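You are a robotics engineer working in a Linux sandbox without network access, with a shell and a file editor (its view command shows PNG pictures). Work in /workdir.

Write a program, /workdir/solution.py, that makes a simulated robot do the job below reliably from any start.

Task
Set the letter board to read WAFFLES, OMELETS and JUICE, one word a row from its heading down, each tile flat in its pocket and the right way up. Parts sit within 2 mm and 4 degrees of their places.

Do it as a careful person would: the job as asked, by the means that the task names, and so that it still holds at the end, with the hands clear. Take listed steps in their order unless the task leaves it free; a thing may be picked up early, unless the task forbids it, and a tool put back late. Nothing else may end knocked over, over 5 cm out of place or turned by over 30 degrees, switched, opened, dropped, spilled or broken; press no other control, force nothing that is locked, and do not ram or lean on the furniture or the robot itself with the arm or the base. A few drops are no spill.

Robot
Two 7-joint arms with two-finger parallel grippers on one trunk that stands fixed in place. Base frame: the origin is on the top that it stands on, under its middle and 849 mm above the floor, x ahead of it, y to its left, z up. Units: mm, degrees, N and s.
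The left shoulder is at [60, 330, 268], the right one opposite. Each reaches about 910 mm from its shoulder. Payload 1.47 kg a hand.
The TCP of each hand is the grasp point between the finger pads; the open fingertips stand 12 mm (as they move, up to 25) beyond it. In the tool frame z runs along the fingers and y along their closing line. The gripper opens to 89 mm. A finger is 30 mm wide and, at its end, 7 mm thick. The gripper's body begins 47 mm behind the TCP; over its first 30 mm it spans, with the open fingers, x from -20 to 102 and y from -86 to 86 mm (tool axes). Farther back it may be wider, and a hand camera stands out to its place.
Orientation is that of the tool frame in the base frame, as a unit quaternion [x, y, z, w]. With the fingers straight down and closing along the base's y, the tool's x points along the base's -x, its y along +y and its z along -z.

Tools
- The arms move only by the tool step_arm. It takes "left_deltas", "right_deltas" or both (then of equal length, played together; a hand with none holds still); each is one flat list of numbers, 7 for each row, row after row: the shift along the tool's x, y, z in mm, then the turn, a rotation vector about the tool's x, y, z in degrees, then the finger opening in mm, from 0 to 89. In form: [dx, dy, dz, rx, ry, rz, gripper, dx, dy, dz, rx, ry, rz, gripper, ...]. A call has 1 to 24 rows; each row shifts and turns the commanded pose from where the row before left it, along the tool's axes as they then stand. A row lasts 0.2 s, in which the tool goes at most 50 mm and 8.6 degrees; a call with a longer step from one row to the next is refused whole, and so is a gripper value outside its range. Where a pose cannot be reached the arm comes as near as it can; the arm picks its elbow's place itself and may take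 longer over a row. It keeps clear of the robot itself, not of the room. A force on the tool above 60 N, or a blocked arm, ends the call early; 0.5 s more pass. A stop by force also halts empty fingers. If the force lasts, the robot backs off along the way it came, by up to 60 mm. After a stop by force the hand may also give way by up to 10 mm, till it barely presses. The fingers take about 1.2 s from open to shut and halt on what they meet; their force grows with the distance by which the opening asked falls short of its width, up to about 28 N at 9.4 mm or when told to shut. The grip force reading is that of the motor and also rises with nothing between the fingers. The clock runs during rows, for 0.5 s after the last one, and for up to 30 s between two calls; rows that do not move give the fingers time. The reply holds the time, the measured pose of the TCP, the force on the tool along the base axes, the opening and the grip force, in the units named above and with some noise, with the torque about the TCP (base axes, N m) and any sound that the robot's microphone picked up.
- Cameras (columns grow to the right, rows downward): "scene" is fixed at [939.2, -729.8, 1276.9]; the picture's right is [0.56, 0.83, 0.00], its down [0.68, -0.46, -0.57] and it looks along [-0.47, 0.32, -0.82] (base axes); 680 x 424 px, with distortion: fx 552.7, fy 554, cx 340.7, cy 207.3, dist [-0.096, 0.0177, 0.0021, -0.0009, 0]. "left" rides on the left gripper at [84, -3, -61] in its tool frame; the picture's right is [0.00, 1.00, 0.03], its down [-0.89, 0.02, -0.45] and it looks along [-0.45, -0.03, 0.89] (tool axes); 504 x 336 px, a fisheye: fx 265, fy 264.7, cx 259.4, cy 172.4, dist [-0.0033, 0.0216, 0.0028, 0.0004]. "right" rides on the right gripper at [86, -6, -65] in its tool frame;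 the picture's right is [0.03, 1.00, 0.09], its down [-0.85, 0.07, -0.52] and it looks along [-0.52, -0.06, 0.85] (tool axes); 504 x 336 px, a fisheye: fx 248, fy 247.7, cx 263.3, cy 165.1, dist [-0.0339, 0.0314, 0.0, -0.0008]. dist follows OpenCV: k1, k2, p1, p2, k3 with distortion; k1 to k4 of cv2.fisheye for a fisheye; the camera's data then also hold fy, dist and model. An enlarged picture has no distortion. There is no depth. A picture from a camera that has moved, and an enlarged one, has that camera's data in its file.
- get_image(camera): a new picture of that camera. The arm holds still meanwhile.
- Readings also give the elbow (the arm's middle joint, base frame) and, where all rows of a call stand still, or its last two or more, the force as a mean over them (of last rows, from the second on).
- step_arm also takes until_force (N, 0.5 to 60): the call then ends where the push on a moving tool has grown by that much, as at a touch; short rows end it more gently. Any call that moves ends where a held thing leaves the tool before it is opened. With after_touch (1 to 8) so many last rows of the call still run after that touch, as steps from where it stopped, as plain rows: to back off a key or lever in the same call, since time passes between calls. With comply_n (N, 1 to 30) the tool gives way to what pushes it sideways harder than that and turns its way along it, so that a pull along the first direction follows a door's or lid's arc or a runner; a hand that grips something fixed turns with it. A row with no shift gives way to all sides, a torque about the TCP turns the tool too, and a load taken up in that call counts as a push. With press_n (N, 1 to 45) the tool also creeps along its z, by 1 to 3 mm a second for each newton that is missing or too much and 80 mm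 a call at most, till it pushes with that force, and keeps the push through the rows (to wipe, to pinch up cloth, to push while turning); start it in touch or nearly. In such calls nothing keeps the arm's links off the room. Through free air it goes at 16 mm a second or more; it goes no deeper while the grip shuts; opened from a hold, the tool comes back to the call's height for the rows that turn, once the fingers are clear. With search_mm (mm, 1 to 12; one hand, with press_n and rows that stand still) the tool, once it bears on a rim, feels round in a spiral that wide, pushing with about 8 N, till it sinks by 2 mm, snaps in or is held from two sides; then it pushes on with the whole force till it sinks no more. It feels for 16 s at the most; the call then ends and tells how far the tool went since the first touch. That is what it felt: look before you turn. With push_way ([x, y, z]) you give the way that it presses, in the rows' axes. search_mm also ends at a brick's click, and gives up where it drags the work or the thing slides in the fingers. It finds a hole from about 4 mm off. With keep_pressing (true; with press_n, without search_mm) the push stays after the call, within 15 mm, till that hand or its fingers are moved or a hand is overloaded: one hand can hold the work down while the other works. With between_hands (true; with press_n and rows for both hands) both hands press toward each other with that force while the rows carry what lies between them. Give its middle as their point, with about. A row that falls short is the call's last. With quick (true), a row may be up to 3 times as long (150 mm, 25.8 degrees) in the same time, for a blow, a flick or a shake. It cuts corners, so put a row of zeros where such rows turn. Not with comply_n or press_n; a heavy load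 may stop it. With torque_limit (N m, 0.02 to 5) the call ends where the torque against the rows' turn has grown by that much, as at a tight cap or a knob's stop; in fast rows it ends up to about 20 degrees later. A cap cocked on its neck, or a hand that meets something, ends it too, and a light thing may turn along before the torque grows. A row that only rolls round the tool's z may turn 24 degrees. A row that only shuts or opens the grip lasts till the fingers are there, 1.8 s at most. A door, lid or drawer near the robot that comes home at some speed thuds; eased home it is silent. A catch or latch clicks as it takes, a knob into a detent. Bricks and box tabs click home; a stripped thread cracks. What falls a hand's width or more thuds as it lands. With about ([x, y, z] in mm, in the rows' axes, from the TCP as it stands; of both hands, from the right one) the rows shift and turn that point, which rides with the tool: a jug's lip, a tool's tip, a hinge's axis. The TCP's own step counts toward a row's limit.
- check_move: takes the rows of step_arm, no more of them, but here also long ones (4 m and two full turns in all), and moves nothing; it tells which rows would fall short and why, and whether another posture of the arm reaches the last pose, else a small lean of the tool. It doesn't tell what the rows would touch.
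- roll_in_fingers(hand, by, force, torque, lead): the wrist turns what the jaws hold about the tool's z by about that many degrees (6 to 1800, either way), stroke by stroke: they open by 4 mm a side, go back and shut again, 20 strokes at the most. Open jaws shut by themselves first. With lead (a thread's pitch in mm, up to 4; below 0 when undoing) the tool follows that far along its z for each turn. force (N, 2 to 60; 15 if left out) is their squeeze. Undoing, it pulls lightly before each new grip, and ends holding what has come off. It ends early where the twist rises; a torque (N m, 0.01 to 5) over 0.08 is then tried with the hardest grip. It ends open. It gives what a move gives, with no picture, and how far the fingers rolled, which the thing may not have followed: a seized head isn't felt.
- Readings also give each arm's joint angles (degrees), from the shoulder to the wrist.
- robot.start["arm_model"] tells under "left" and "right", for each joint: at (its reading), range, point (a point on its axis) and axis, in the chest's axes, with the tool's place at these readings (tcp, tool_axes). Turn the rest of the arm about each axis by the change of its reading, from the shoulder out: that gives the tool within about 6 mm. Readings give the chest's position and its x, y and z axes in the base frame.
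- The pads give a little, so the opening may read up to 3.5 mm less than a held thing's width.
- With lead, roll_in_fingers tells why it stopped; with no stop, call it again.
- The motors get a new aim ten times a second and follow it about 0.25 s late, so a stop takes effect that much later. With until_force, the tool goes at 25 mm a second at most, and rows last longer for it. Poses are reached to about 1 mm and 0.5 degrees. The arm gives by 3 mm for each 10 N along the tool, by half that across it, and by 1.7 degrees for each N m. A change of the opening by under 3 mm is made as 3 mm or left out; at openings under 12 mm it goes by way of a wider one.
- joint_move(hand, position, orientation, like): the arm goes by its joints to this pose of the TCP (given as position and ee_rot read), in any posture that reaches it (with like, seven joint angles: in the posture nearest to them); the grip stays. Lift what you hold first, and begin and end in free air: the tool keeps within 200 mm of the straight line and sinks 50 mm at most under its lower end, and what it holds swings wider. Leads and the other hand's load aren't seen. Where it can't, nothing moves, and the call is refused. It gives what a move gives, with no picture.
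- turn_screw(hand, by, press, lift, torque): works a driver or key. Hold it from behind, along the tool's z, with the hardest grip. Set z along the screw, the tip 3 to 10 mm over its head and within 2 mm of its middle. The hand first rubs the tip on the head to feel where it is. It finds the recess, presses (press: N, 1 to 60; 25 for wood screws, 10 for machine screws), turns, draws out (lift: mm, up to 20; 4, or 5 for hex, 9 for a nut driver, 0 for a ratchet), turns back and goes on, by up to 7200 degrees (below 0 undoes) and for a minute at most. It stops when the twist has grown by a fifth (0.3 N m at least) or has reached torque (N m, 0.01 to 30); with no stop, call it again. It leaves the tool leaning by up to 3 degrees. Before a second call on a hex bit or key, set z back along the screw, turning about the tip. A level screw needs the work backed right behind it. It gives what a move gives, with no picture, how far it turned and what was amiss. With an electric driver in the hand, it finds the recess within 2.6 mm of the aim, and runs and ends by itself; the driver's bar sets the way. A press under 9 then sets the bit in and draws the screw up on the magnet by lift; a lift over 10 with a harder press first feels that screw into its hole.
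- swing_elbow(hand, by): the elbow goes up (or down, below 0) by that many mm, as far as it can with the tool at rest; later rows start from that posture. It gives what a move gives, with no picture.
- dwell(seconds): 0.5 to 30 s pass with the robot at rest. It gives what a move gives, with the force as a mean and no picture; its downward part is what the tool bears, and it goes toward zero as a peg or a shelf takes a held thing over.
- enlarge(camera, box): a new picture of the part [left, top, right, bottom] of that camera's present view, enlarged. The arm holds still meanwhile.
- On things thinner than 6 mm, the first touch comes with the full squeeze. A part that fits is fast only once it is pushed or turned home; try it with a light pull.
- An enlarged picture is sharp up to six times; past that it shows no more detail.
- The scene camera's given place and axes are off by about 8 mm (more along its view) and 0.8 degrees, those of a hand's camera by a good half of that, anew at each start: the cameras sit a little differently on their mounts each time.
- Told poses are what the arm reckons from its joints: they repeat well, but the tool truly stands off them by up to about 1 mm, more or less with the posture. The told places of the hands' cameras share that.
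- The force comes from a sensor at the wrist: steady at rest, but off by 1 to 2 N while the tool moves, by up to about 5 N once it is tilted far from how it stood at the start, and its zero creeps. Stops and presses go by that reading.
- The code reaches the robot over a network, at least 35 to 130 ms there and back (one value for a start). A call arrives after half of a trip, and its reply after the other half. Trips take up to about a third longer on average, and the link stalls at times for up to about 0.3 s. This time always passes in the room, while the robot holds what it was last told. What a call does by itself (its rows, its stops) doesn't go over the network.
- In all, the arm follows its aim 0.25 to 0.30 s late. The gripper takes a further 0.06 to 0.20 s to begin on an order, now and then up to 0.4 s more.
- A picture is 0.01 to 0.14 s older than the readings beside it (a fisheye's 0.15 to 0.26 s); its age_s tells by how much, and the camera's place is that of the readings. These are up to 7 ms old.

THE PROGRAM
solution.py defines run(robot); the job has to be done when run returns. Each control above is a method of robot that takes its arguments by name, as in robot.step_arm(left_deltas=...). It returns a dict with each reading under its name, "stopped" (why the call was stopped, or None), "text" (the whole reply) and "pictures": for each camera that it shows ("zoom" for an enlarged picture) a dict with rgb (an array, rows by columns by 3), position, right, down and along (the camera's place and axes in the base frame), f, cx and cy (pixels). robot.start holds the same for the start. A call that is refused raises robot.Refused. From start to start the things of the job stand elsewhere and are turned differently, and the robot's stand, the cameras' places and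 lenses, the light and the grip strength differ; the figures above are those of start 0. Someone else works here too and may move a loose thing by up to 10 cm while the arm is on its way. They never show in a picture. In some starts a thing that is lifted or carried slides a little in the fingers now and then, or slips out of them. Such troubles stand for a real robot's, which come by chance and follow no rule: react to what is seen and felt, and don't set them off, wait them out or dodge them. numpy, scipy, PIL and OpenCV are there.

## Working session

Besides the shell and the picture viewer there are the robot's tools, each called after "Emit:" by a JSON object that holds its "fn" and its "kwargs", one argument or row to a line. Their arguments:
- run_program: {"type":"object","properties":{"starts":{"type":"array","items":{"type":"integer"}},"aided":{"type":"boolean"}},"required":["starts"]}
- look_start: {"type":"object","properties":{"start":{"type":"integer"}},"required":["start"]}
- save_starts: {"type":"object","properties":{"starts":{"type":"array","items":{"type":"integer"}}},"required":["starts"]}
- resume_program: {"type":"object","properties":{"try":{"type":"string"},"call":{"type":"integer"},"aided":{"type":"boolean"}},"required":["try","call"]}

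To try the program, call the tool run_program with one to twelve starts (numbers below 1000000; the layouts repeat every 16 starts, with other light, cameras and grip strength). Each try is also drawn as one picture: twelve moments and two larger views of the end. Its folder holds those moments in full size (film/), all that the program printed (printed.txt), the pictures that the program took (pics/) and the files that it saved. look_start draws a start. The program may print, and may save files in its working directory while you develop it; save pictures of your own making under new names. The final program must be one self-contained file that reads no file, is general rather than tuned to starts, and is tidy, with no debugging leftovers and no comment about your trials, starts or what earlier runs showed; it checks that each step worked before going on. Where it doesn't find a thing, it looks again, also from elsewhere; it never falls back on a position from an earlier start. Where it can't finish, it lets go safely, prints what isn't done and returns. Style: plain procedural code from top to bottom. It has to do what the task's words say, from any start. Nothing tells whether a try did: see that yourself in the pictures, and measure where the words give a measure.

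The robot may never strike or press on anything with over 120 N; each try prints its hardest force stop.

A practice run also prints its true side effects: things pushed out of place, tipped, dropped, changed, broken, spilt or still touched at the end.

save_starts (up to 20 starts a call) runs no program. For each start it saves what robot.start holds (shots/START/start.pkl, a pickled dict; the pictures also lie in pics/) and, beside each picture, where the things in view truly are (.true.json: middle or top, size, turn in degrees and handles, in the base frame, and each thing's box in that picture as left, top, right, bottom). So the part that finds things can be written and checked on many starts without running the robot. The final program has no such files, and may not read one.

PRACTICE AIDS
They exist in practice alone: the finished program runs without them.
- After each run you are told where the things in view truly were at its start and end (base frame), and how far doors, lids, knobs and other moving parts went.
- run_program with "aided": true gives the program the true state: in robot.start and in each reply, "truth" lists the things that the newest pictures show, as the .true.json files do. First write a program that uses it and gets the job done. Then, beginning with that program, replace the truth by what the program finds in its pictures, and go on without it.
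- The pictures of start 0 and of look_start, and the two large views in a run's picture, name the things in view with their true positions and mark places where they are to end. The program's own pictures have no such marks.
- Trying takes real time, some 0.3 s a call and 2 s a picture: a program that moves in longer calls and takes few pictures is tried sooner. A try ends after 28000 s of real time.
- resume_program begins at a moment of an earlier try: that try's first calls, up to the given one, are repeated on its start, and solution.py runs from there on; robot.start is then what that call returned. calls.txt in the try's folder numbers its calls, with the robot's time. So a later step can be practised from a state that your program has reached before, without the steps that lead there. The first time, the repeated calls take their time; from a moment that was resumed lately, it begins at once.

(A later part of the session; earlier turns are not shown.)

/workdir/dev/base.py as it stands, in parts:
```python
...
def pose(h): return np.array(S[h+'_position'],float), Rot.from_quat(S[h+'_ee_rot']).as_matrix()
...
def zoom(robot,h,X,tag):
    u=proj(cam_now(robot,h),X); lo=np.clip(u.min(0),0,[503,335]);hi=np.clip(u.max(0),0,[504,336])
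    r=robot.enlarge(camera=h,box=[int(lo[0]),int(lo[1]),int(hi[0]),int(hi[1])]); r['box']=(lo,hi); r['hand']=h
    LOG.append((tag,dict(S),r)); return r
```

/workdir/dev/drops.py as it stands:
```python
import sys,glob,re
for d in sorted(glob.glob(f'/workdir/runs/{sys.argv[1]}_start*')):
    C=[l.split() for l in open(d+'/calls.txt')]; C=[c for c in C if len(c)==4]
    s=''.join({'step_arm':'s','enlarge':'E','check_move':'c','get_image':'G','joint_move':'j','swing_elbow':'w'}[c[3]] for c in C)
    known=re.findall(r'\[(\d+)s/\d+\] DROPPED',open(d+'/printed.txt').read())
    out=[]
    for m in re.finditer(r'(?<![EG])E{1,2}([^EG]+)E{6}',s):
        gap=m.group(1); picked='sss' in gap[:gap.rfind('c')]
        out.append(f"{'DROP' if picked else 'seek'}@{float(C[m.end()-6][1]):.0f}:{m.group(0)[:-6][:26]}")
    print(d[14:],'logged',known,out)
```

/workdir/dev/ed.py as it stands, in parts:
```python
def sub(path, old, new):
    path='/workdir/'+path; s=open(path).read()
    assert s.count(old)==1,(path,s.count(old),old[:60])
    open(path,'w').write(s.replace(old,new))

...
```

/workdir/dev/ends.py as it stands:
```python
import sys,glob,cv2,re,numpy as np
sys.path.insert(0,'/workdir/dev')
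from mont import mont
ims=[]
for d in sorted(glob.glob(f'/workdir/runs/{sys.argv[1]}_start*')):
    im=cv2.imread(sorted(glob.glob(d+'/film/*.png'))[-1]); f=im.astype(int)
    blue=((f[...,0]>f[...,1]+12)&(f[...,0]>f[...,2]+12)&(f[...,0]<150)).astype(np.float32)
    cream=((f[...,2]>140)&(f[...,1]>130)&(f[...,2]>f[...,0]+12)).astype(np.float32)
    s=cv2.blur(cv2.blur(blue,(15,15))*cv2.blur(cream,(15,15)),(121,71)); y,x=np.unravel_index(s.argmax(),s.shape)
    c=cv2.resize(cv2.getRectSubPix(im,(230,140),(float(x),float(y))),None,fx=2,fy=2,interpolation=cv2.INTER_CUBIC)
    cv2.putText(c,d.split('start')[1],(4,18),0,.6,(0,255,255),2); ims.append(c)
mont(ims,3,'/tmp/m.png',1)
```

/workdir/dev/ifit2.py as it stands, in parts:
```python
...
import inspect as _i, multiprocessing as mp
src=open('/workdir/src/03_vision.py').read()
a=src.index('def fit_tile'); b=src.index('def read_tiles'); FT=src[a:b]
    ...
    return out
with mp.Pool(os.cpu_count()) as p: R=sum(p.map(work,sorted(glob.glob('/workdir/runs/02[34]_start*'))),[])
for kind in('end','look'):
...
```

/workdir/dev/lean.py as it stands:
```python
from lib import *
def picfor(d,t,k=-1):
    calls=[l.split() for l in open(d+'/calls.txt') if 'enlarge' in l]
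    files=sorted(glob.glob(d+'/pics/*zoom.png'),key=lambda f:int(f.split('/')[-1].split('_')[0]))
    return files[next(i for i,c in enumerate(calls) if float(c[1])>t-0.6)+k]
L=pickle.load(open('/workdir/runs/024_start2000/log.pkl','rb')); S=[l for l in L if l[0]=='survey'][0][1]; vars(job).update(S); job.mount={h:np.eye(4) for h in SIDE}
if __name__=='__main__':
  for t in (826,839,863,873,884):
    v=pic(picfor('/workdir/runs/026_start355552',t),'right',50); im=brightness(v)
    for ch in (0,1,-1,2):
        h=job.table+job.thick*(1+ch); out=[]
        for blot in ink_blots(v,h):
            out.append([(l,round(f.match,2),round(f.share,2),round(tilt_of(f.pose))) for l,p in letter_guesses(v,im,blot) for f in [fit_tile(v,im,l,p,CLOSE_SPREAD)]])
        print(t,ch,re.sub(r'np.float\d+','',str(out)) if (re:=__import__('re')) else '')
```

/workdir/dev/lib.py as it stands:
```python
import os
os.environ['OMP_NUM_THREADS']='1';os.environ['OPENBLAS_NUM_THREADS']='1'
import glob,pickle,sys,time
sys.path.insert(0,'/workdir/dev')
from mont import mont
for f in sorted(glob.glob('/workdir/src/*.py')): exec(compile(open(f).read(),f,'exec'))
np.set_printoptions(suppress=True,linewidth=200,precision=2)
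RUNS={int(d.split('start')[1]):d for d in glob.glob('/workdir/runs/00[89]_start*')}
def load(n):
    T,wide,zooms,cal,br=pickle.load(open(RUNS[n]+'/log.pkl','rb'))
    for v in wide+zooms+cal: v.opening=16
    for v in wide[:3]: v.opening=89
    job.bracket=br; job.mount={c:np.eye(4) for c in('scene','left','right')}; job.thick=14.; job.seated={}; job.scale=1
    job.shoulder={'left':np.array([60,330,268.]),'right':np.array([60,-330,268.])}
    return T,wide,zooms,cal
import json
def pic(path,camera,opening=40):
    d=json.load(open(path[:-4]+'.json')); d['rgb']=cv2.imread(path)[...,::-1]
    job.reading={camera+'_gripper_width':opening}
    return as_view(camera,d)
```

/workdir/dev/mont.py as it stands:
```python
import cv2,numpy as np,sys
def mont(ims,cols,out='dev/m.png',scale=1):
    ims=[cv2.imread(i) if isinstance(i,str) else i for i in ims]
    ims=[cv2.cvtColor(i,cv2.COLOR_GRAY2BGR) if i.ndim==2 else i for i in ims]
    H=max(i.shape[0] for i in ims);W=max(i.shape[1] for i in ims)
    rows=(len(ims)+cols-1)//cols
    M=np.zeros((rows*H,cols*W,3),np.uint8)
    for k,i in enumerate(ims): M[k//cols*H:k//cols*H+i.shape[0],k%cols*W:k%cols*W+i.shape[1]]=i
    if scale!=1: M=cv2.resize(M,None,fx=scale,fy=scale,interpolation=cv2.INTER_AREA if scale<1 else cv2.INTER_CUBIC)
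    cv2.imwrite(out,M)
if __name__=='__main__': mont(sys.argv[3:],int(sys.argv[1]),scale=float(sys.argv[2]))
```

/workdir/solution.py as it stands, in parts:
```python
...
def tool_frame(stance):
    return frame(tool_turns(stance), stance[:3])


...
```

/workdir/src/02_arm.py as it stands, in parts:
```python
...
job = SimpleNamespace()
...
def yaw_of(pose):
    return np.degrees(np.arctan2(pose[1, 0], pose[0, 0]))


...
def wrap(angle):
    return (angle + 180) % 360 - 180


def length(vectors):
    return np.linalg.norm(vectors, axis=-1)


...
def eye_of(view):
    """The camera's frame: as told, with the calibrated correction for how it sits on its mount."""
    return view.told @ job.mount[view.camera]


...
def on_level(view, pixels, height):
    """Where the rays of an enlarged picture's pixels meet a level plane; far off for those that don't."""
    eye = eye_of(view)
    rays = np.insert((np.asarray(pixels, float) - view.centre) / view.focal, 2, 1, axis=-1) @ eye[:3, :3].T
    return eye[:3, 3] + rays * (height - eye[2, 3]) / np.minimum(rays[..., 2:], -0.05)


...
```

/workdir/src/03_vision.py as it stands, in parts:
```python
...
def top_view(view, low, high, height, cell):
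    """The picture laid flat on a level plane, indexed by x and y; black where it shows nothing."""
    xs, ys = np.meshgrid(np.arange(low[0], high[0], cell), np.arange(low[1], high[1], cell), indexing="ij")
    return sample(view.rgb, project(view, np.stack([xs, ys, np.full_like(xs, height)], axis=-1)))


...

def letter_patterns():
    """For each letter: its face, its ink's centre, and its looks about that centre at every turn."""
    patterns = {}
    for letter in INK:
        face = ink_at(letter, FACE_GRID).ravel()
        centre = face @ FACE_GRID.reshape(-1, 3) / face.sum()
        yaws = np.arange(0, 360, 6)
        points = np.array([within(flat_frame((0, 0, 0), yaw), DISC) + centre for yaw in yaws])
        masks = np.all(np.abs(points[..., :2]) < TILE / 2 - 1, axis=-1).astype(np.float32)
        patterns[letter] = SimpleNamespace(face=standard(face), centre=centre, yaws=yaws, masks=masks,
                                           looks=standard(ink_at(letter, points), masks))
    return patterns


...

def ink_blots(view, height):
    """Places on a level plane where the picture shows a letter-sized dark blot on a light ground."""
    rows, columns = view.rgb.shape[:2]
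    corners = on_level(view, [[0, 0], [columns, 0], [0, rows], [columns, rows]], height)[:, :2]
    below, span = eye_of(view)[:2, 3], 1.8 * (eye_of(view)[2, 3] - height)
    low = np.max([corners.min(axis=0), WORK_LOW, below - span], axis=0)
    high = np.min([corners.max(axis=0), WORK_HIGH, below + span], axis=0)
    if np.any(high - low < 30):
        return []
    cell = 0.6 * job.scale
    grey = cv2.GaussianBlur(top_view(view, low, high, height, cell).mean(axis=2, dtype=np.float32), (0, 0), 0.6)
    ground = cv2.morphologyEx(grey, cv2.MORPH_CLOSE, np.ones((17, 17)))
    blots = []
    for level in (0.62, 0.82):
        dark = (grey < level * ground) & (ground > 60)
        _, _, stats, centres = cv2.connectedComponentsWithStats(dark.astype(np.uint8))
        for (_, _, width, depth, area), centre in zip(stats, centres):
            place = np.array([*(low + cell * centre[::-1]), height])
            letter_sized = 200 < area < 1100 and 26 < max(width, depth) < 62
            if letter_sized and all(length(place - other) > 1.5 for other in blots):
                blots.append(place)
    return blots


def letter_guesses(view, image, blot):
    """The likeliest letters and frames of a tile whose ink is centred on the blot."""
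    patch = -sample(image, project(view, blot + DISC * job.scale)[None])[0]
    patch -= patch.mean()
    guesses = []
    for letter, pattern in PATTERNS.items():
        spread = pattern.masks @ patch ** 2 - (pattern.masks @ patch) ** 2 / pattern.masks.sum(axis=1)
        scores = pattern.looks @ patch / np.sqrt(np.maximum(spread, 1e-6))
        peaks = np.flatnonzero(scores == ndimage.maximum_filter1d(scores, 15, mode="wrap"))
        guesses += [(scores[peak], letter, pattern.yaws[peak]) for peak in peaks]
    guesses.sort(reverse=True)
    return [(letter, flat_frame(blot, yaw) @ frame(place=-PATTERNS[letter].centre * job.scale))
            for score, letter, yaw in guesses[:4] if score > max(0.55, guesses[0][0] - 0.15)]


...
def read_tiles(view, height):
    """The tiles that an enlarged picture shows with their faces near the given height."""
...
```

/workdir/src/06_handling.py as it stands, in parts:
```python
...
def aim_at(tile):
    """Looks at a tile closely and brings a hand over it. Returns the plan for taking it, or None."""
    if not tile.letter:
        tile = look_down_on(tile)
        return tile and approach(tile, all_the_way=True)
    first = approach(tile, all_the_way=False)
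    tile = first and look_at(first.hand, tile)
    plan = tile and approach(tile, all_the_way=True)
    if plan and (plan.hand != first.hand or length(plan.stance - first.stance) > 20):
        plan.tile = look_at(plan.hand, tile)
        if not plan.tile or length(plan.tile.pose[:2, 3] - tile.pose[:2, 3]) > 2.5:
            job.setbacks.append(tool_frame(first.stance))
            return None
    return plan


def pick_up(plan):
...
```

```bash
cd /workdir && cat > dev/lean3.py <<'E'
from lean import *
import lib, multiprocessing as mp
src=open('/workdir/src/03_vision.py').read()
LP=src[src.index('def letter_patterns'):src.index('def ink_blots')]
VAR={'old':LP,'m25':LP.replace('TILE / 2 - 1,','TILE / 2 - (2, 5),'),'m24':LP.replace('TILE / 2 - 1,','TILE / 2 - (2, 4),')}
for name,code in VAR.items():
    exec(code,vars(lib))
    print(name,[''.join(''.join(x.letter for x in read_tiles(v,job.table+job.thick+dh)) or '.' for dh in(-15,-7,0,4,8,15)) for t in (826,839,863,873,884) for v in [pic(picfor('/workdir/runs/026_start355552',t),'right',50)]])
def work(d):
    L=pickle.load(open(d+'/log.pkl','rb')); S=[l for l in L if l[0]=='survey'][0][1]; vars(job).update(S); h=job.table+job.thick
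    files=sorted(glob.glob(d+'/pics/*zoom.png'),key=lambda f:int(f.split('/')[-1].split('_')[0]))[:72]
    sw=[pic(f,'left' if i<36 else 'right',16) for i,f in enumerate(files)]
    looks=[l for l in L if l[0]=='look']; true=[l[2] for l in looks]+S['tiles']; R=collections.Counter(); F=[]
    for name,code in VAR.items():
        exec(code,vars(lib)); t0=time.time()
        for l in looks:
            for dh in(-10,0,10):
                got=[t for t in read_tiles(l[4],l[2].pose[2,3]+dh) if length(t.pose[:2,3]-l[2].pose[:2,3])<15]
                R[name,'look%+d'%dh,'miss' if not got else 'ok' if got[0].letter==l[2].letter and abs(wrap(yaw_of(got[0].pose)-yaw_of(l[2].pose)))<5 else 'wrong']+=1
        for v in sw:
            for t in read_tiles(v,h):
                near=[o for o in true if length(o.pose[:2,3]-t.pose[:2,3])<25]
                R[name,'sweep','stray' if not near else 'ok' if any(o.letter==t.letter for o in near) else 'wrong']+=1
        R[name,'time','']+=round(time.time()-t0)
    return R
with mp.Pool(2) as p: R=sum(p.map(work,sorted(glob.glob('/workdir/runs/02[34]_start*'))),collections.Counter())
for name in VAR: print(name,{k[1]+' '+k[2]:R[k] for k in sorted(R) if k[0]==name})
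E
cd dev && timeout 570 python lean3.py
```

```text
old ['F.....', 'EFEE..', 'EEEE..', 'EEEF..', 'EEEE..']
m25 ['F.FFF.', 'EFEEE.', 'EEEE..', 'FFEF..', 'EEEEF.']
m24 ['F.FFF.', 'EFEEE.', 'EEEE..', 'EFEF..', 'EEEE..']
```

```bash
cd /workdir && pkill -f lean3.py; cat > dev/lean4.py <<'E'
from lean import *
ims=[]
for t,dh in ((826,0),(839,0),(863,8)):
    v=pic(picfor('/workdir/runs/026_start355552',t),'right',50); h=job.table+job.thick+dh; cell=.6*job.scale
    c=on_level(v,[240,280],h)[:2]
    grey=cv2.GaussianBlur(top_view(v,c-30,c+30,h,cell).mean(axis=2,dtype=np.float32),(0,0),.6)
    ground=cv2.morphologyEx(grey,cv2.MORPH_CLOSE,np.ones((17,17)))
    m=np.dstack([((grey<l*ground)&(ground>60))*255 for l in(.62,.62,.82)]).astype(np.uint8)
    ims+=[cv2.cvtColor(grey.astype(np.uint8),cv2.COLOR_GRAY2BGR),m]
mont(ims,6,'/tmp/m.png',2)
E
cd dev && python lean4.py
```

```text
(no output)
```

View /tmp/m.png

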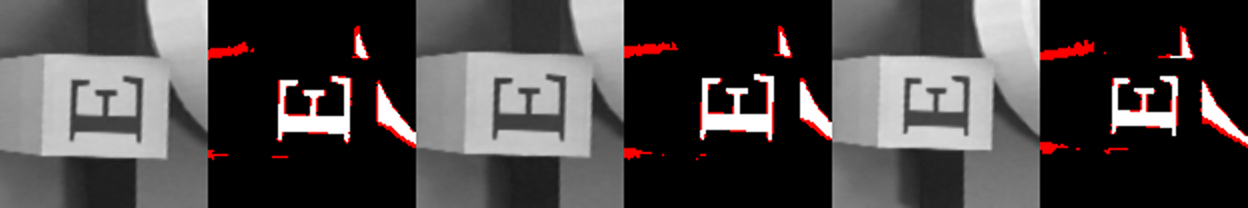

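```bash
cd /workdir && cat > dev/lean5.py <<'E'
from lean import *
import lib
src=open('/workdir/src/03_vision.py').read(); IB=src[src.index('def ink_blots'):src.index('def letter_guesses')]
V=[pic(picfor('/workdir/runs/026_start355552',t),'right',50) for t in (826,839,863,873,884)]; h=job.table+job.thick
for v in V: e=eye_of(v)[:3,3]; print((ink_blots(v,h)[0]-e)[:2]/(e[2]-h),round(e[2]-h),end=' | ')
print()
for s in ('1.8','2.5','3.0'):
    exec(IB.replace('1.8 *',s+' *'),vars(lib))
    print(s,[''.join(''.join(x.letter for x in read_tiles(v,h+dh)) or '.' for dh in(-15,-7,0,4,8,15)) for v in V])
E
cd dev && python lean5.py
```

```text
[0.04 1.67] 81 | [0.05 1.67] 81 | [0.05 1.68] 82 | [0.05 1.67] 81 | [0.04 1.68] 82 | 
1.8 ['F.....', 'EFEE..', 'EEEE..', 'EEEF..', 'EEEE..']
2.5 ['EEEE..', 'EEEE..', 'EEEE..', 'EEEE..', 'EEEE..']
3.0 ['EEEE..', 'EEEE..', 'EEEE..', 'EEEE..', 'EEEE..']
```

```bash
cd /workdir/dev && python - <<'E'
from ed import *
sub('src/03_vision.py','1.8 * (eye_of(view)[2, 3] - height)','max(1.8 * (eye_of(view)[2, 3] - height), 250)')
sub('src/06_handling.py','''        if not plan.tile or length(plan.tile.pose[:2, 3] - tile.pose[:2, 3]) > 2.5:
            job.setbacks.append(tool_frame(first.stance))
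            return None
    return plan
''','''        if not plan.tile or length(plan.tile.pose[:2, 3] - tile.pose[:2, 3]) > 2.5:
            plan = None
    if first and not plan:
        job.setbacks.append(tool_frame(first.stance))
    return plan
''')
E
python lean5.py | sed -n 2p; cd .. && ./build.sh final && python -c "import solution" && awk 'length>120' solution.py | wc -l && cp solution.py dev/final_027.py && md5sum solution.py
```

```text
1.8 ['EEEE..', 'EEEE..', 'EEEE..', 'EEEE..', 'EEEE..']
1641 solution.py
0
7ab40d0a16639d8f810a91fe2972bd0d  solution.py
```

Emit:
{"fn": "run_program", "kwargs": {
  "starts": [800000,640016,111108,461142,77975,883016,608921,250091,673917,80879,720010,560014]
}}

```text
start 800000: the program ran to its end; ended at 897 s after 684 calls; force stops 0; side effects: none; picture: runs/027_start800000/film.png
truly, at the start (base frame, mm): letter board middle [337.0, -108.0, 0.0], turned 91.0 degrees; letter tile middle [415.0, 162.0, -2.0], turned 78.0 degrees; letter tile middle [335.0, -439.0, -2.0], turned 163.0 degrees; letter tile middle [249.0, -385.0, -2.0], turned 176.0 degrees; letter tile middle [323.0, -323.0, -2.0], turned 89.0 degrees; letter tile middle [458.0, -334.0, -2.0], turned -39.0 degrees; letter tile middle [331.0, 211.0, -2.0], turned -159.0 degrees; letter tile middle [416.0, -507.0, -2.0], turned 11.0 degrees; letter tile middle [444.0, -431.0, -2.0], turned 164.0 degrees; letter tile middle [338.0, 96.0, -2.0], turned 178.0 degrees; letter tile middle [390.0, -357.0, -2.0], turned -12.0 degrees; letter tile middle [194.0, 120.0, -2.0], turned -167.0 degrees; letter tile middle [224.0, 217.0, -2.0], turned 119.0 degrees; letter tile middle [565.0, -390.0, -2.0], turned 25.0 degrees;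 letter tile middle [514.0, 146.0, -2.0], turned 98.0 degrees; letter tile middle [506.0, 75.0, -2.0], turned 164.0 degrees
truly, at the end (base frame, mm): letter board middle [333.0, -112.0, 0.0], turned 90.0 degrees; letter tile middle [291.0, -240.0, 9.0], turned 90.0 degrees; letter tile middle [291.0, -197.0, 9.0], turned 90.0 degrees; letter tile middle [290.0, -112.0, 9.0], turned 90.0 degrees; letter tile middle [291.0, -155.0, 9.0], turned 90.0 degrees; letter tile middle [290.0, -70.0, 9.0], turned 89.0 degrees; letter tile middle [348.0, -69.0, 9.0], turned 90.0 degrees; letter tile middle [348.0, 16.0, 9.0], turned 90.0 degrees; letter tile middle [349.0, -240.0, 9.0], turned 90.0 degrees; letter tile middle [349.0, -197.0, 9.0], turned 90.0 degrees; letter tile middle [290.0, -27.0, 9.0], turned 90.0 degrees; letter tile middle [348.0, -112.0, 9.0], turned 89.0 degrees; letter tile middle [349.0, -154.0, 9.0], turned 90.0 degrees; letter tile middle [347.0, -27.0, 9.0], turned 90.0 degrees; letter tile middle [290.0, 16.0, 9.0], turned 90.0 degrees; letter tile middle [407.0, -197.0, 9.0], turned 90.0 degrees
The board reads WAFFLES, OMELETS, JUICE

start 640016: the program ran to its end; ended at 874 s after 693 calls; force stops 0; side effects: none; picture: runs/027_start640016/film.png
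truly, at the start (base frame, mm): letter board middle [337.0, -108.0, 0.0], turned 91.0 degrees; letter tile middle [415.0, 162.0, -2.0], turned 78.0 degrees; letter tile middle [335.0, -439.0, -2.0], turned 163.0 degrees; letter tile middle [249.0, -385.0, -2.0], turned 176.0 degrees; letter tile middle [323.0, -323.0, -2.0], turned 89.0 degrees; letter tile middle [458.0, -334.0, -2.0], turned -39.0 degrees; letter tile middle [331.0, 211.0, -2.0], turned -159.0 degrees; letter tile middle [416.0, -507.0, -2.0], turned 11.0 degrees; letter tile middle [444.0, -431.0, -2.0], turned 164.0 degrees; letter tile middle [338.0, 96.0, -2.0], turned 178.0 degrees; letter tile middle [390.0, -357.0, -2.0], turned -12.0 degrees; letter tile middle [194.0, 120.0, -2.0], turned -167.0 degrees; letter tile middle [224.0, 217.0, -2.0], turned 119.0 degrees; letter tile middle [565.0, -390.0, -2.0], turned 25.0 degrees; letter tile middle [514.0, 146.0, -2.0], turned 98.0 degrees; letter tile middle [506.0, 75.0, -2.0], turned 164.0 degrees
truly, at the end (base frame, mm): letter board middle [337.0, -111.0, 0.0], turned 91.0 degrees; letter tile middle [296.0, -239.0, 9.0], turned 91.0 degrees; letter tile middle [295.0, -196.0, 9.0], turned 90.0 degrees; letter tile middle [294.0, -111.0, 9.0], turned 91.0 degrees; letter tile middle [295.0, -154.0, 9.0], turned 91.0 degrees; letter tile middle [293.0, -68.0, 9.0], turned 92.0 degrees; letter tile middle [352.0, -67.0, 9.0], turned 91.0 degrees; letter tile middle [350.0, 18.0, 9.0], turned 91.0 degrees; letter tile middle [353.0, -239.0, 9.0], turned 90.0 degrees; letter tile middle [353.0, -196.0, 9.0], turned 90.0 degrees; letter tile middle [293.0, -26.0, 9.0], turned 90.0 degrees; letter tile middle [352.0, -110.0, 9.0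], turned 90.0 degrees; letter tile middle [352.0, -153.0, 9.0], turned 91.0 degrees; letter tile middle [351.0, -25.0, 9.0], turned 91.0 degrees; letter tile middle [293.0, 17.0, 9.0], turned 91.0 degrees; letter tile middle [411.0, -195.0, 9.0], turned 91.0 degrees
The board reads WAFFLES, OMELETS, JUICE

start 111108: the program ran to its end; ended at 1018 s after 763 calls; force stops 0; side effects: none; picture: runs/027_start111108/film.png
truly, at the start (base frame, mm): letter board middle [382.0, 47.0, 8.0], turned 92.0 degrees; letter tile middle [620.0, 255.0, 6.0], turned -173.0 degrees; letter tile middle [123.0, -244.0, 6.0], turned 109.0 degrees; letter tile middle [617.0, 543.0, 6.0], turned 154.0 degrees; letter tile middle [403.0, -348.0, 6.0], turned -162.0 degrees; letter tile middle [307.0, -286.0, 6.0], turned 139.0 degrees; letter tile middle [503.0, 278.0, 6.0], turned -176.0 degrees; letter tile middle [417.0, -264.0, 6.0], turned 167.0 degrees; letter tile middle [358.0, -200.0, 6.0], turned 80.0 degrees; letter tile middle [591.0, -253.0, 6.0], turned -63.0 degrees; letter tile middle [515.0, 365.0, 6.0], turned -115.0 degrees; letter tile middle [372.0, 458.0, 6.0], turned 173.0 degrees; letter tile middle [208.0, 269.0, 6.0], turned -54.0 degrees; letter tile middle [94.0, 192.0, 6.0], turned 112.0 degrees; letter tile middle [203.0, -152.0, 6.0], turned 159.0 degrees; letter tile middle [420.0, -196.0, 6.0], turned -179.0 degrees
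truly, at the end (base frame, mm): letter board middle [382.0, 47.0, 8.0], turned 92.0 degrees; letter tile middle [336.0, -105.0, 18.0], turned 92.0 degrees; letter tile middle [335.0, -56.0, 18.0], turned 91.0 degrees; letter tile middle [333.0, -5.0, 18.0], turned 91.0 degrees; letter tile middle [331.0, 45.0, 18.0], turned 91.0 degrees; letter tile middle [330.0, 96.0, 18.0], turned 92.0 degrees; letter tile middle [466.0, 150.0, 18.0], turned 92.0 degrees; letter tile middle [396.0, 199.0, 18.0], turned 92.0 degrees; letter tile middle [404.0, -104.0, 18.0], turned 92.0 degrees; letter tile middle [403.0, -54.0, 18.0], turned 92.0 degrees; letter tile middle [329.0, 146.0, 18.0], turned 92.0 degrees; letter tile middle [401.0, 48.0, 18.0], turned 91.0 degrees; letter tile middle [398.0, 98.0, 18.0], turned 92.0 degrees; letter tile middle [397.0, 148.0, 18.0], turned 92.0 degrees; letter tile middle [328.0, 197.0, 18.0], turned 92.0 degrees; letter tile middle [472.0, -52.0, 18.0], turned 92.0 degrees
The board reads WAFFLES, OMELETS, JUICE

start 461142: the program ran to its end; ended at 974 s after 764 calls; force stops 0; side effects: none; picture: runs/027_start461142/film.png
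truly, at the start (base frame, mm): letter board middle [367.0, -32.0, 2.0], turned 89.0 degrees; letter tile middle [355.0, -410.0, 0.0], turned -134.0 degrees; letter tile middle [423.0, 252.0, 0.0], turned -173.0 degrees; letter tile middle [609.0, -125.0, 0.0], turned 133.0 degrees; letter tile middle [502.0, 177.0, 0.0], turned 124.0 degrees; letter tile middle [375.0, -258.0, 0.0], turned -80.0 degrees; letter tile middle [232.0, -289.0, 0.0], turned 169.0 degrees; letter tile middle [183.0, 156.0, 0.0], turned -107.0 degrees; letter tile middle [534.0, 411.0, 0.0], turned 152.0 degrees; letter tile middle [370.0, -344.0, 0.0], turned 25.0 degrees; letter tile middle [516.0, 317.0, 0.0], turned -88.0 degrees; letter tile middle [487.0, -289.0, 0.0], turned -20.0 degrees; letter tile middle [500.0, 247.0, 0.0], turned 7.0 degrees; letter tile middle [564.0, -427.0, 0.0], turned -35.0 degrees; letter tile middle [247.0, 239.0, 0.0], turned 127.0 degrees; letter tile middle [460.0, -358.0, 0.0], turned 165.0 degrees
truly, at the end (base frame, mm): letter board middle [367.0, -32.0, 2.0], turned 89.0 degrees; letter tile middle [320.0, -162.0, 12.0], turned 89.0 degrees; letter tile middle [321.0, -117.0, 12.0], turned 88.0 degrees; letter tile middle [322.0, -74.0, 12.0], turned 88.0 degrees; letter tile middle [323.0, -30.0, 12.0], turned 89.0 degrees; letter tile middle [325.0, 13.0, 12.0], turned 89.0 degrees; letter tile middle [326.0, 57.0, 12.0], turned 88.0 degrees; letter tile middle [327.0, 101.0, 12.0], turned 88.0 degrees; letter tile middle [379.0, -163.0, 12.0], turned 89.0 degrees; letter tile middle [380.0, -119.0, 12.0], turned 90.0 degrees; letter tile middle [384.0, 12.0, 12.0], turned 89.0 degrees; letter tile middle [383.0, -32.0, 12.0], turned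 89.0 degrees; letter tile middle [444.0, 53.0, 12.0], turned 88.0 degrees; letter tile middle [385.0, 55.0, 12.0], turned 88.0 degrees; letter tile middle [386.0, 99.0, 12.0], turned 88.0 degrees; letter tile middle [440.0, -121.0, 12.0], turned 88.0 degrees
The board reads WAFFLES, OMELETS, JUICE

start 77975: the program ran to its end; ended at 1143 s after 844 calls; force stops 0; side effects: none; picture: runs/027_start77975/film.png
truly, at the start (base frame, mm): letter board middle [367.0, 6.0, 5.0], turned -86.0 degrees; letter tile middle [351.0, 198.0, 3.0], turned -85.0 degrees; letter tile middle [194.0, 298.0, 3.0], turned 180.0 degrees; letter tile middle [223.0, 221.0, 3.0], turned 5.0 degrees; letter tile middle [402.0, 374.0, 3.0], turned -68.0 degrees; letter tile middle [43.0, 235.0, 3.0], turned 23.0 degrees; letter tile middle [146.0, 206.0, 3.0], turned -10.0 degrees; letter tile middle [380.0, -343.0, 3.0], turned 11.0 degrees; letter tile middle [328.0, -241.0, 3.0], turned 48.0 degrees; letter tile middle [154.0, 365.0, 3.0], turned -17.0 degrees; letter tile middle [398.0, 297.0, 3.0], turned -63.0 degrees; letter tile middle [290.0, -368.0, 3.0], turned 119.0 degrees; letter tile middle [560.0, 178.0, 3.0], turned -133.0 degrees; letter tile middle [333.0, -467.0, 3.0], turned -107.0 degrees; letter tile middle [589.0, -318.0, 3.0], turned -67.0 degrees; letter tile middle [428.0, -431.0, 3.0], turned -9.0 degrees
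truly, at the end (base frame, mm): letter board middle [368.0, 5.0, 5.0], turned -86.0 degrees; letter tile middle [401.0, 129.0, 15.0], turned -86.0 degrees; letter tile middle [404.0, 89.0, 15.0], turned -86.0 degrees; letter tile middle [406.0, 48.0, 15.0], turned -86.0 degrees; letter tile middle [409.0, 7.0, 15.0], turned -86.0 degrees; letter tile middle [354.0, 4.0, 15.0], turned -86.0 degrees; letter tile middle [303.0, -80.0, 15.0], turned -86.0 degrees; letter tile middle [362.0, -117.0, 15.0], turned -86.0 degrees; letter tile middle [346.0, 125.0, 15.0], turned -86.0 degrees; letter tile middle [348.0, 85.0, 15.0], turned -86.0 degrees; letter tile middle [357.0, -37.0, 15.0], turned -86.0 degrees; letter tile middle [412.0, -33.0, 15.0], turned -87.0 degrees; letter tile middle [351.0, 44.0, 15.0], turned -86.0 degrees; letter tile middle [359.0, -77.0, 15.0], turned -86.0 degrees; letter tile middle [417.0, -113.0, 15.0], turned -86.0 degrees; letter tile middle [293.0, 82.0, 15.0], turned -86.0 degrees
The board reads WAFFLES, OMELETS, JUICE

start 883016: the program ran to its end; ended at 1054 s after 730 calls; force stops 0; side effects: none; picture: runs/027_start883016/film.png
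truly, at the start (base frame, mm): letter board middle [369.0, 31.0, 6.0], turned -99.0 degrees; letter tile middle [341.0, 295.0, 5.0], turned -175.0 degrees; letter tile middle [202.0, -408.0, 5.0], turned 179.0 degrees; letter tile middle [219.0, 401.0, 5.0], turned -17.0 degrees; letter tile middle [288.0, -273.0, 5.0], turned 159.0 degrees; letter tile middle [628.0, 295.0, 5.0], turned 58.0 degrees; letter tile middle [175.0, -151.0, 5.0], turned -82.0 degrees; letter tile middle [420.0, 261.0, 5.0], turned 70.0 degrees; letter tile middle [376.0, 405.0, 5.0], turned 172.0 degrees; letter tile middle [214.0, -293.0, 5.0], turned 54.0 degrees; letter tile middle [604.0, 161.0, 5.0], turned 167.0 degrees; letter tile middle [459.0, 375.0, 5.0], turned -33.0 degrees; letter tile middle [231.0, -226.0, 5.0], turned -24.0 degrees; letter tile middle [465.0, 309.0, 5.0], turned 79.0 degrees; letter tile middle [563.0, -211.0, 5.0], turned -104.0 degrees; letter tile middle [442.0, -257.0, 5.0], turned 73.0 degrees
truly, at the end (base frame, mm): letter board middle [369.0, 30.0, 6.0], turned -98.0 degrees; letter tile middle [435.0, 160.0, 16.0], turned -98.0 degrees; letter tile middle [428.0, 115.0, 16.0], turned -98.0 degrees; letter tile middle [416.0, 23.0, 16.0], turned -98.0 degrees; letter tile middle [422.0, 69.0, 16.0], turned -98.0 degrees; letter tile middle [409.0, -22.0, 16.0], turned -98.0 degrees; letter tile middle [277.0, -50.0, 16.0], turned -98.0 degrees; letter tile middle [395.0, -114.0, 16.0], turned -99.0 degrees; letter tile middle [373.0, 170.0, 16.0], turned -98.0 degrees; letter tile middle [366.0, 124.0, 16.0], turned -98.0 degrees; letter tile middle [402.0, -68.0, 16.0], turned -99.0 degrees; letter tile middle [353.0, 33.0, 16.0], turned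 -98.0 degrees; letter tile middle [346.0, -13.0, 16.0], turned -99.0 degrees; letter tile middle [339.0, -59.0, 16.0], turned -98.0 degrees; letter tile middle [333.0, -104.0, 16.0], turned -98.0 degrees; letter tile middle [304.0, 133.0, 16.0], turned -98.0 degrees
The board reads WAFFLES, OMELETS, JUICE

start 608921: the program ran to its end; ended at 1042 s after 743 calls; force stops 0; side effects: none; picture: runs/027_start608921/film.png
truly, at the start (base frame, mm): letter board middle [328.0, -18.0, 6.0], turned 91.0 degrees; letter tile middle [318.0, 188.0, 5.0], turned -160.0 degrees; letter tile middle [552.0, -180.0, 5.0], turned -149.0 degrees; letter tile middle [218.0, 193.0, 5.0], turned 114.0 degrees; letter tile middle [203.0, -226.0, 5.0], turned 166.0 degrees; letter tile middle [261.0, 360.0, 5.0], turned 101.0 degrees; letter tile middle [540.0, -316.0, 5.0], turned -168.0 degrees; letter tile middle [359.0, 240.0, 5.0], turned 179.0 degrees; letter tile middle [283.0, -292.0, 5.0], turned 0.0 degrees; letter tile middle [578.0, 376.0, 5.0], turned 116.0 degrees; letter tile middle [394.0, -311.0, 5.0], turned -89.0 degrees; letter tile middle [100.0, -233.0, 5.0], turned -120.0 degrees; letter tile middle [518.0, 234.0, 5.0], turned -18.0 degrees; letter tile middle [557.0, -255.0, 5.0], turned 105.0 degrees; letter tile middle [571.0, 140.0, 5.0], turned 102.0 degrees; letter tile middle [279.0, -360.0, 5.0], turned 158.0 degrees
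truly, at the end (base frame, mm): letter board middle [328.0, -17.0, 6.0], turned 91.0 degrees; letter tile middle [288.0, -143.0, 15.0], turned 91.0 degrees; letter tile middle [287.0, -102.0, 15.0], turned 91.0 degrees; letter tile middle [287.0, -60.0, 15.0], turned 91.0 degrees; letter tile middle [286.0, -18.0, 15.0], turned 91.0 degrees; letter tile middle [285.0, 24.0, 15.0], turned 91.0 degrees; letter tile middle [399.0, 67.0, 15.0], turned 91.0 degrees; letter tile middle [285.0, 107.0, 15.0], turned 90.0 degrees; letter tile middle [345.0, -143.0, 15.0], turned 91.0 degrees; letter tile middle [345.0, -101.0, 15.0], turned 91.0 degrees; letter tile middle [342.0, 24.0, 15.0], turned 91.0 degrees; letter tile middle [343.0, -18.0, 15.0], turned 91.0 degrees; letter tile middle [344.0, -59.0, 15.0], turned 91.0 degrees; letter tile middle [342.0, 66.0, 15.0], turned 91.0 degrees; letter tile middle [342.0, 108.0, 15.0], turned 90.0 degrees; letter tile middle [402.0, -100.0, 15.0], turned 91.0 degrees
The board reads WAFFLES, OMELETS, JUICE

start 250091: the program ran to its end; ended at 895 s after 719 calls; force stops 0; side effects: none; picture: runs/027_start250091/film.png
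truly, at the start (base frame, mm): letter board middle [346.0, 30.0, 0.0], turned 96.0 degrees; letter tile middle [157.0, 86.0, -2.0], turned 139.0 degrees; letter tile middle [601.0, -273.0, -2.0], turned -119.0 degrees; letter tile middle [326.0, 247.0, -2.0], turned -66.0 degrees; letter tile middle [567.0, 112.0, -2.0], turned 157.0 degrees; letter tile middle [443.0, -197.0, -2.0], turned 178.0 degrees; letter tile middle [167.0, 202.0, -2.0], turned -161.0 degrees; letter tile middle [245.0, 240.0, -2.0], turned 156.0 degrees; letter tile middle [362.0, 340.0, -2.0], turned -43.0 degrees; letter tile middle [534.0, -241.0, -2.0], turned -118.0 degrees; letter tile middle [477.0, -260.0, -2.0], turned -166.0 degrees; letter tile middle [184.0, -101.0, -2.0], turned -175.0 degrees; letter tile middle [485.0, 404.0, -2.0], turned 63.0 degrees; letter tile middle [365.0, -205.0, -2.0], turned 110.0 degrees; letter tile middle [520.0, -171.0, -2.0], turned -3.0 degrees; letter tile middle [556.0, 320.0, -2.0], turned 50.0 degrees
truly, at the end (base frame, mm): letter board middle [346.0, 30.0, 0.0], turned 96.0 degrees; letter tile middle [317.0, -107.0, 10.0], turned 96.0 degrees; letter tile middle [312.0, -63.0, 10.0], turned 96.0 degrees; letter tile middle [307.0, -19.0, 10.0], turned 96.0 degrees; letter tile middle [302.0, 25.0, 10.0], turned 96.0 degrees; letter tile middle [362.0, 32.0, 10.0], turned 96.0 degrees; letter tile middle [367.0, -12.0, 10.0], turned 96.0 degrees; letter tile middle [288.0, 158.0, 10.0], turned 96.0 degrees; letter tile middle [377.0, -101.0, 10.0], turned 96.0 degrees; letter tile middle [373.0, -56.0, 10.0], turned 96.0 degrees; letter tile middle [292.0, 114.0, 10.0], turned 96.0 degrees; letter tile middle [297.0, 70.0,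 10.0], turned 96.0 degrees; letter tile middle [358.0, 76.0, 10.0], turned 96.0 degrees; letter tile middle [353.0, 121.0, 10.0], turned 96.0 degrees; letter tile middle [347.0, 164.0, 10.0], turned 96.0 degrees; letter tile middle [432.0, -50.0, 10.0], turned 96.0 degrees
The board reads WAFFLES, OMELETS, JUICE

start 673917: the program ran to its end; ended at 991 s after 743 calls; force stops 0; side effects: none; picture: runs/027_start673917/film.png
truly, at the start (base frame, mm): letter board middle [337.0, -31.0, 4.0], turned -94.0 degrees; letter tile middle [311.0, 273.0, 3.0], turned 99.0 degrees; letter tile middle [237.0, 302.0, 3.0], turned 22.0 degrees; letter tile middle [520.0, 186.0, 3.0], turned -147.0 degrees; letter tile middle [213.0, -278.0, 3.0], turned -64.0 degrees; letter tile middle [266.0, -361.0, 3.0], turned 82.0 degrees; letter tile middle [344.0, -302.0, 3.0], turned -3.0 degrees; letter tile middle [322.0, -229.0, 3.0], turned 84.0 degrees; letter tile middle [176.0, 161.0, 3.0], turned -28.0 degrees; letter tile middle [523.0, -304.0, 3.0], turned -66.0 degrees; letter tile middle [485.0, 353.0, 3.0], turned 165.0 degrees; letter tile middle [389.0, 225.0, 3.0], turned -176.0 degrees; letter tile middle [442.0, 255.0, 3.0], turned 53.0 degrees; letter tile middle [394.0, -228.0, 3.0], turned -98.0 degrees; letter tile middle [109.0, -425.0, 3.0], turned -39.0 degrees; letter tile middle [339.0, 215.0, 3.0], turned 165.0 degrees
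truly, at the end (base frame, mm): letter board middle [337.0, -32.0, 4.0], turned -94.0 degrees; letter tile middle [387.0, 87.0, 12.0], turned -94.0 degrees; letter tile middle [384.0, 46.0, 12.0], turned -94.0 degrees; letter tile middle [381.0, 5.0, 12.0], turned -94.0 degrees; letter tile middle [378.0, -35.0, 12.0], turned -94.0 degrees; letter tile middle [323.0, -31.0, 12.0], turned -94.0 degrees; letter tile middle [373.0, -116.0, 12.0], turned -94.0 degrees; letter tile middle [369.0, -157.0, 12.0], turned -94.0 degrees; letter tile middle [332.0, 91.0, 12.0], turned -94.0 degrees; letter tile middle [328.0, 50.0, 12.0], turned -95.0 degrees; letter tile middle [261.0, -108.0, 12.0], turned -94.0 degrees; letter tile middle [375.0, -76.0, 12.0], turned -94.0 degrees; letter tile middle [320.0, -71.0, 12.0], turned -94.0 degrees; letter tile middle [318.0, -112.0, 12.0], turned -94.0 degrees; letter tile middle [315.0, -153.0, 12.0], turned -95.0 degrees; letter tile middle [273.0, 54.0, 12.0], turned -94.0 degrees
The board reads WAFFLES, OMELETS, JUICE

start 80879: the program ran to its end; ended at 1134 s after 896 calls; force stops 0; side effects: none; picture: runs/027_start80879/film.png
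truly, at the start (base frame, mm): letter board middle [334.0, -6.0, 4.0], turned 91.0 degrees; letter tile middle [197.0, -243.0, 2.0], turned -85.0 degrees; letter tile middle [512.0, 238.0, 2.0], turned 66.0 degrees; letter tile middle [458.0, -328.0, 2.0], turned 22.0 degrees; letter tile middle [329.0, 352.0, 2.0], turned -144.0 degrees; letter tile middle [364.0, -405.0, 2.0], turned 175.0 degrees; letter tile middle [273.0, -240.0, 2.0], turned 162.0 degrees; letter tile middle [400.0, -287.0, 2.0], turned 166.0 degrees; letter tile middle [570.0, -423.0, 2.0], turned 115.0 degrees; letter tile middle [595.0, 148.0, 2.0], turned -7.0 degrees; letter tile middle [368.0, 227.0, 2.0], turned -134.0 degrees; letter tile middle [131.0, -215.0, 2.0], turned 76.0 degrees; letter tile middle [411.0, 316.0, 2.0], turned -112.0 degrees; letter tile middle [255.0, -347.0, 2.0], turned -1.0 degrees; letter tile middle [345.0, -251.0, 2.0], turned 178.0 degrees; letter tile middle [68.0, 166.0, 2.0], turned 138.0 degrees
truly, at the end (base frame, mm): letter board middle [332.0, -7.0, 4.0], turned 92.0 degrees; letter tile middle [290.0, -153.0, 13.0], turned 92.0 degrees; letter tile middle [288.0, -105.0, 13.0], turned 92.0 degrees; letter tile middle [284.0, -8.0, 13.0], turned 92.0 degrees; letter tile middle [286.0, -57.0, 13.0], turned 92.0 degrees; letter tile middle [282.0, 40.0, 13.0], turned 92.0 degrees; letter tile middle [280.0, 87.0, 13.0], turned 94.0 degrees; letter tile middle [344.0, 137.0, 13.0], turned 93.0 degrees; letter tile middle [355.0, -150.0, 13.0], turned 92.0 degrees; letter tile middle [354.0, -102.0, 13.0], turned 92.0 degrees; letter tile middle [352.0, -54.0, 13.0], turned 92.0 degrees; letter tile middle [350.0, -6.0, 13.0], turned 92.0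 degrees; letter tile middle [348.0, 41.0, 13.0], turned 92.0 degrees; letter tile middle [345.0, 90.0, 13.0], turned 92.0 degrees; letter tile middle [279.0, 135.0, 13.0], turned 92.0 degrees; letter tile middle [419.0, -99.0, 13.0], turned 92.0 degrees
The board reads WAFFLES, OMELETS, JUICE

start 720010: the program ran to its end; ended at 917 s after 729 calls; force stops 0; side effects: none; picture: runs/027_start720010/film.png
truly, at the start (base frame, mm): letter board middle [315.0, 397.0, 5.0], turned -78.0 degrees; letter tile middle [213.0, 662.0, 4.0], turned -170.0 degrees; letter tile middle [123.0, 444.0, 4.0], turned -150.0 degrees; letter tile middle [548.0, 242.0, 4.0], turned -58.0 degrees; letter tile middle [111.0, 564.0, 4.0], turned -26.0 degrees; letter tile middle [344.0, 160.0, 4.0], turned 90.0 degrees; letter tile middle [286.0, 601.0, 4.0], turned -55.0 degrees; letter tile middle [48.0, 591.0, 4.0], turned -54.0 degrees; letter tile middle [108.0, 244.0, 4.0], turned -155.0 degrees; letter tile middle [366.0, 599.0, 4.0], turned 0.0 degrees; letter tile middle [114.0, 682.0, 4.0], turned -152.0 degrees; letter tile middle [504.0, 318.0, 4.0], turned -44.0 degrees; letter tile middle [417.0, 196.0, 4.0], turned -70.0 degrees; letter tile middle [231.0, 109.0, 4.0], turned -75.0 degrees; letter tile middle [173.0, 596.0, 4.0], turned -58.0 degrees; letter tile middle [289.0, 665.0, 4.0], turned 166.0 degrees
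truly, at the end (base frame, mm): letter board middle [314.0, 395.0, 5.0], turned -77.0 degrees; letter tile middle [327.0, 516.0, 13.0], turned -77.0 degrees; letter tile middle [335.0, 479.0, 13.0], turned -77.0 degrees; letter tile middle [343.0, 441.0, 13.0], turned -77.0 degrees; letter tile middle [351.0, 403.0, 13.0], turned -77.0 degrees; letter tile middle [301.0, 392.0, 13.0], turned -78.0 degrees; letter tile middle [292.0, 430.0, 13.0], turned -77.0 degrees; letter tile middle [326.0, 280.0, 13.0], turned -77.0 degrees; letter tile middle [275.0, 505.0, 13.0], turned -78.0 degrees; letter tile middle [284.0, 467.0, 13.0], turned -77.0 degrees; letter tile middle [309.0, 354.0, 13.0], turned -78.0 degrees; letter tile middle [360.0, 366.0, 13.0], turned -77.0 degrees; letter tile middle [369.0, 329.0, 13.0], turned -78.0 degrees; letter tile middle [318.0, 317.0, 13.0], turned -77.0 degrees; letter tile middle [377.0, 292.0, 13.0], turned -78.0 degrees; letter tile middle [232.0, 456.0, 13.0], turned -77.0 degrees
The board reads WAFFLES, OMELETS, JUICE

start 560014: the program ran to its end; ended at 961 s after 762 calls; force stops 0; side effects: none; picture: runs/027_start560014/film.png
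truly, at the start (base frame, mm): letter board middle [339.0, 68.0, 4.0], turned 10.0 degrees; letter tile middle [563.0, -103.0, 3.0], turned 64.0 degrees; letter tile middle [133.0, -155.0, 3.0], turned -63.0 degrees; letter tile middle [627.0, 215.0, 3.0], turned 17.0 degrees; letter tile middle [744.0, 25.0, 3.0], turned -53.0 degrees; letter tile middle [109.0, -225.0, 3.0], turned 57.0 degrees; letter tile middle [140.0, 41.0, 3.0], turned 157.0 degrees; letter tile middle [641.0, -76.0, 3.0], turned 118.0 degrees; letter tile middle [296.0, -191.0, 3.0], turned 71.0 degrees; letter tile middle [558.0, -19.0, 3.0], turned 24.0 degrees; letter tile middle [283.0, -128.0, 3.0], turned -71.0 degrees; letter tile middle [544.0, 121.0, 3.0], turned -68.0 degrees; letter tile middle [91.0, -18.0, 3.0], turned 25.0 degrees; letter tile middle [380.0, 229.0, 3.0], turned 37.0 degrees; letter tile middle [634.0, 16.0, 3.0], turned 149.0 degrees; letter tile middle [6.0, -78.0, 3.0], turned 91.0 degrees
truly, at the end (base frame, mm): letter board middle [339.0, 68.0, 4.0], turned 10.0 degrees; letter tile middle [211.0, 86.0, 14.0], turned 10.0 degrees; letter tile middle [251.0, 94.0, 14.0], turned 10.0 degrees; letter tile middle [291.0, 101.0, 14.0], turned 10.0 degrees; letter tile middle [332.0, 108.0, 14.0], turned 10.0 degrees; letter tile middle [341.0, 53.0, 14.0], turned 10.0 degrees; letter tile middle [412.0, 123.0, 14.0], turned 10.0 degrees; letter tile middle [463.0, 75.0, 14.0], turned 10.0 degrees; letter tile middle [221.0, 32.0, 14.0], turned 10.0 degrees; letter tile middle [262.0, 38.0, 14.0], turned 10.0 degrees; letter tile middle [301.0, 46.0, 14.0], turned 10.0 degrees; letter tile middle [372.0, 115.0, 14.0], turned 10.0 degrees; letter tile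 middle [382.0, 60.0, 14.0], turned 10.0 degrees; letter tile middle [423.0, 68.0, 14.0], turned 10.0 degrees; letter tile middle [453.0, 130.0, 14.0], turned 10.0 degrees; letter tile middle [272.0, -16.0, 14.0], turned 10.0 degrees
The board reads WAFFLES, OMELETS, JUICE
```

```bash
cd /workdir && md5sum solution.py && python dev/ends.py 027; python dev/drops.py 027; ls
```

```text
7ab40d0a16639d8f810a91fe2972bd0d  solution.py
027_start111108 logged [] []
027_start250091 logged [] ['seek@596:Ecsss']
027_start461142 logged [] []
027_start560014 logged [] ['seek@210:Ecsss']
027_start608921 logged [] ['seek@400:Ecsss']
027_start640016 logged [] []
027_start673917 logged [] ['seek@344:Ecsss']
027_start720010 logged [] ['DROP@686:Ecssssscsss', 'DROP@855:Ecssssscscsss']
027_start77975 logged [] ['seek@205:Ecccss']
027_start800000 logged [] []
027_start80879 logged [] ['seek@628:Eccccccccccccccccccccccccc']
027_start883016 logged [] []
build.sh
dev
pics
runs
shots
solution.py
src
start0
```

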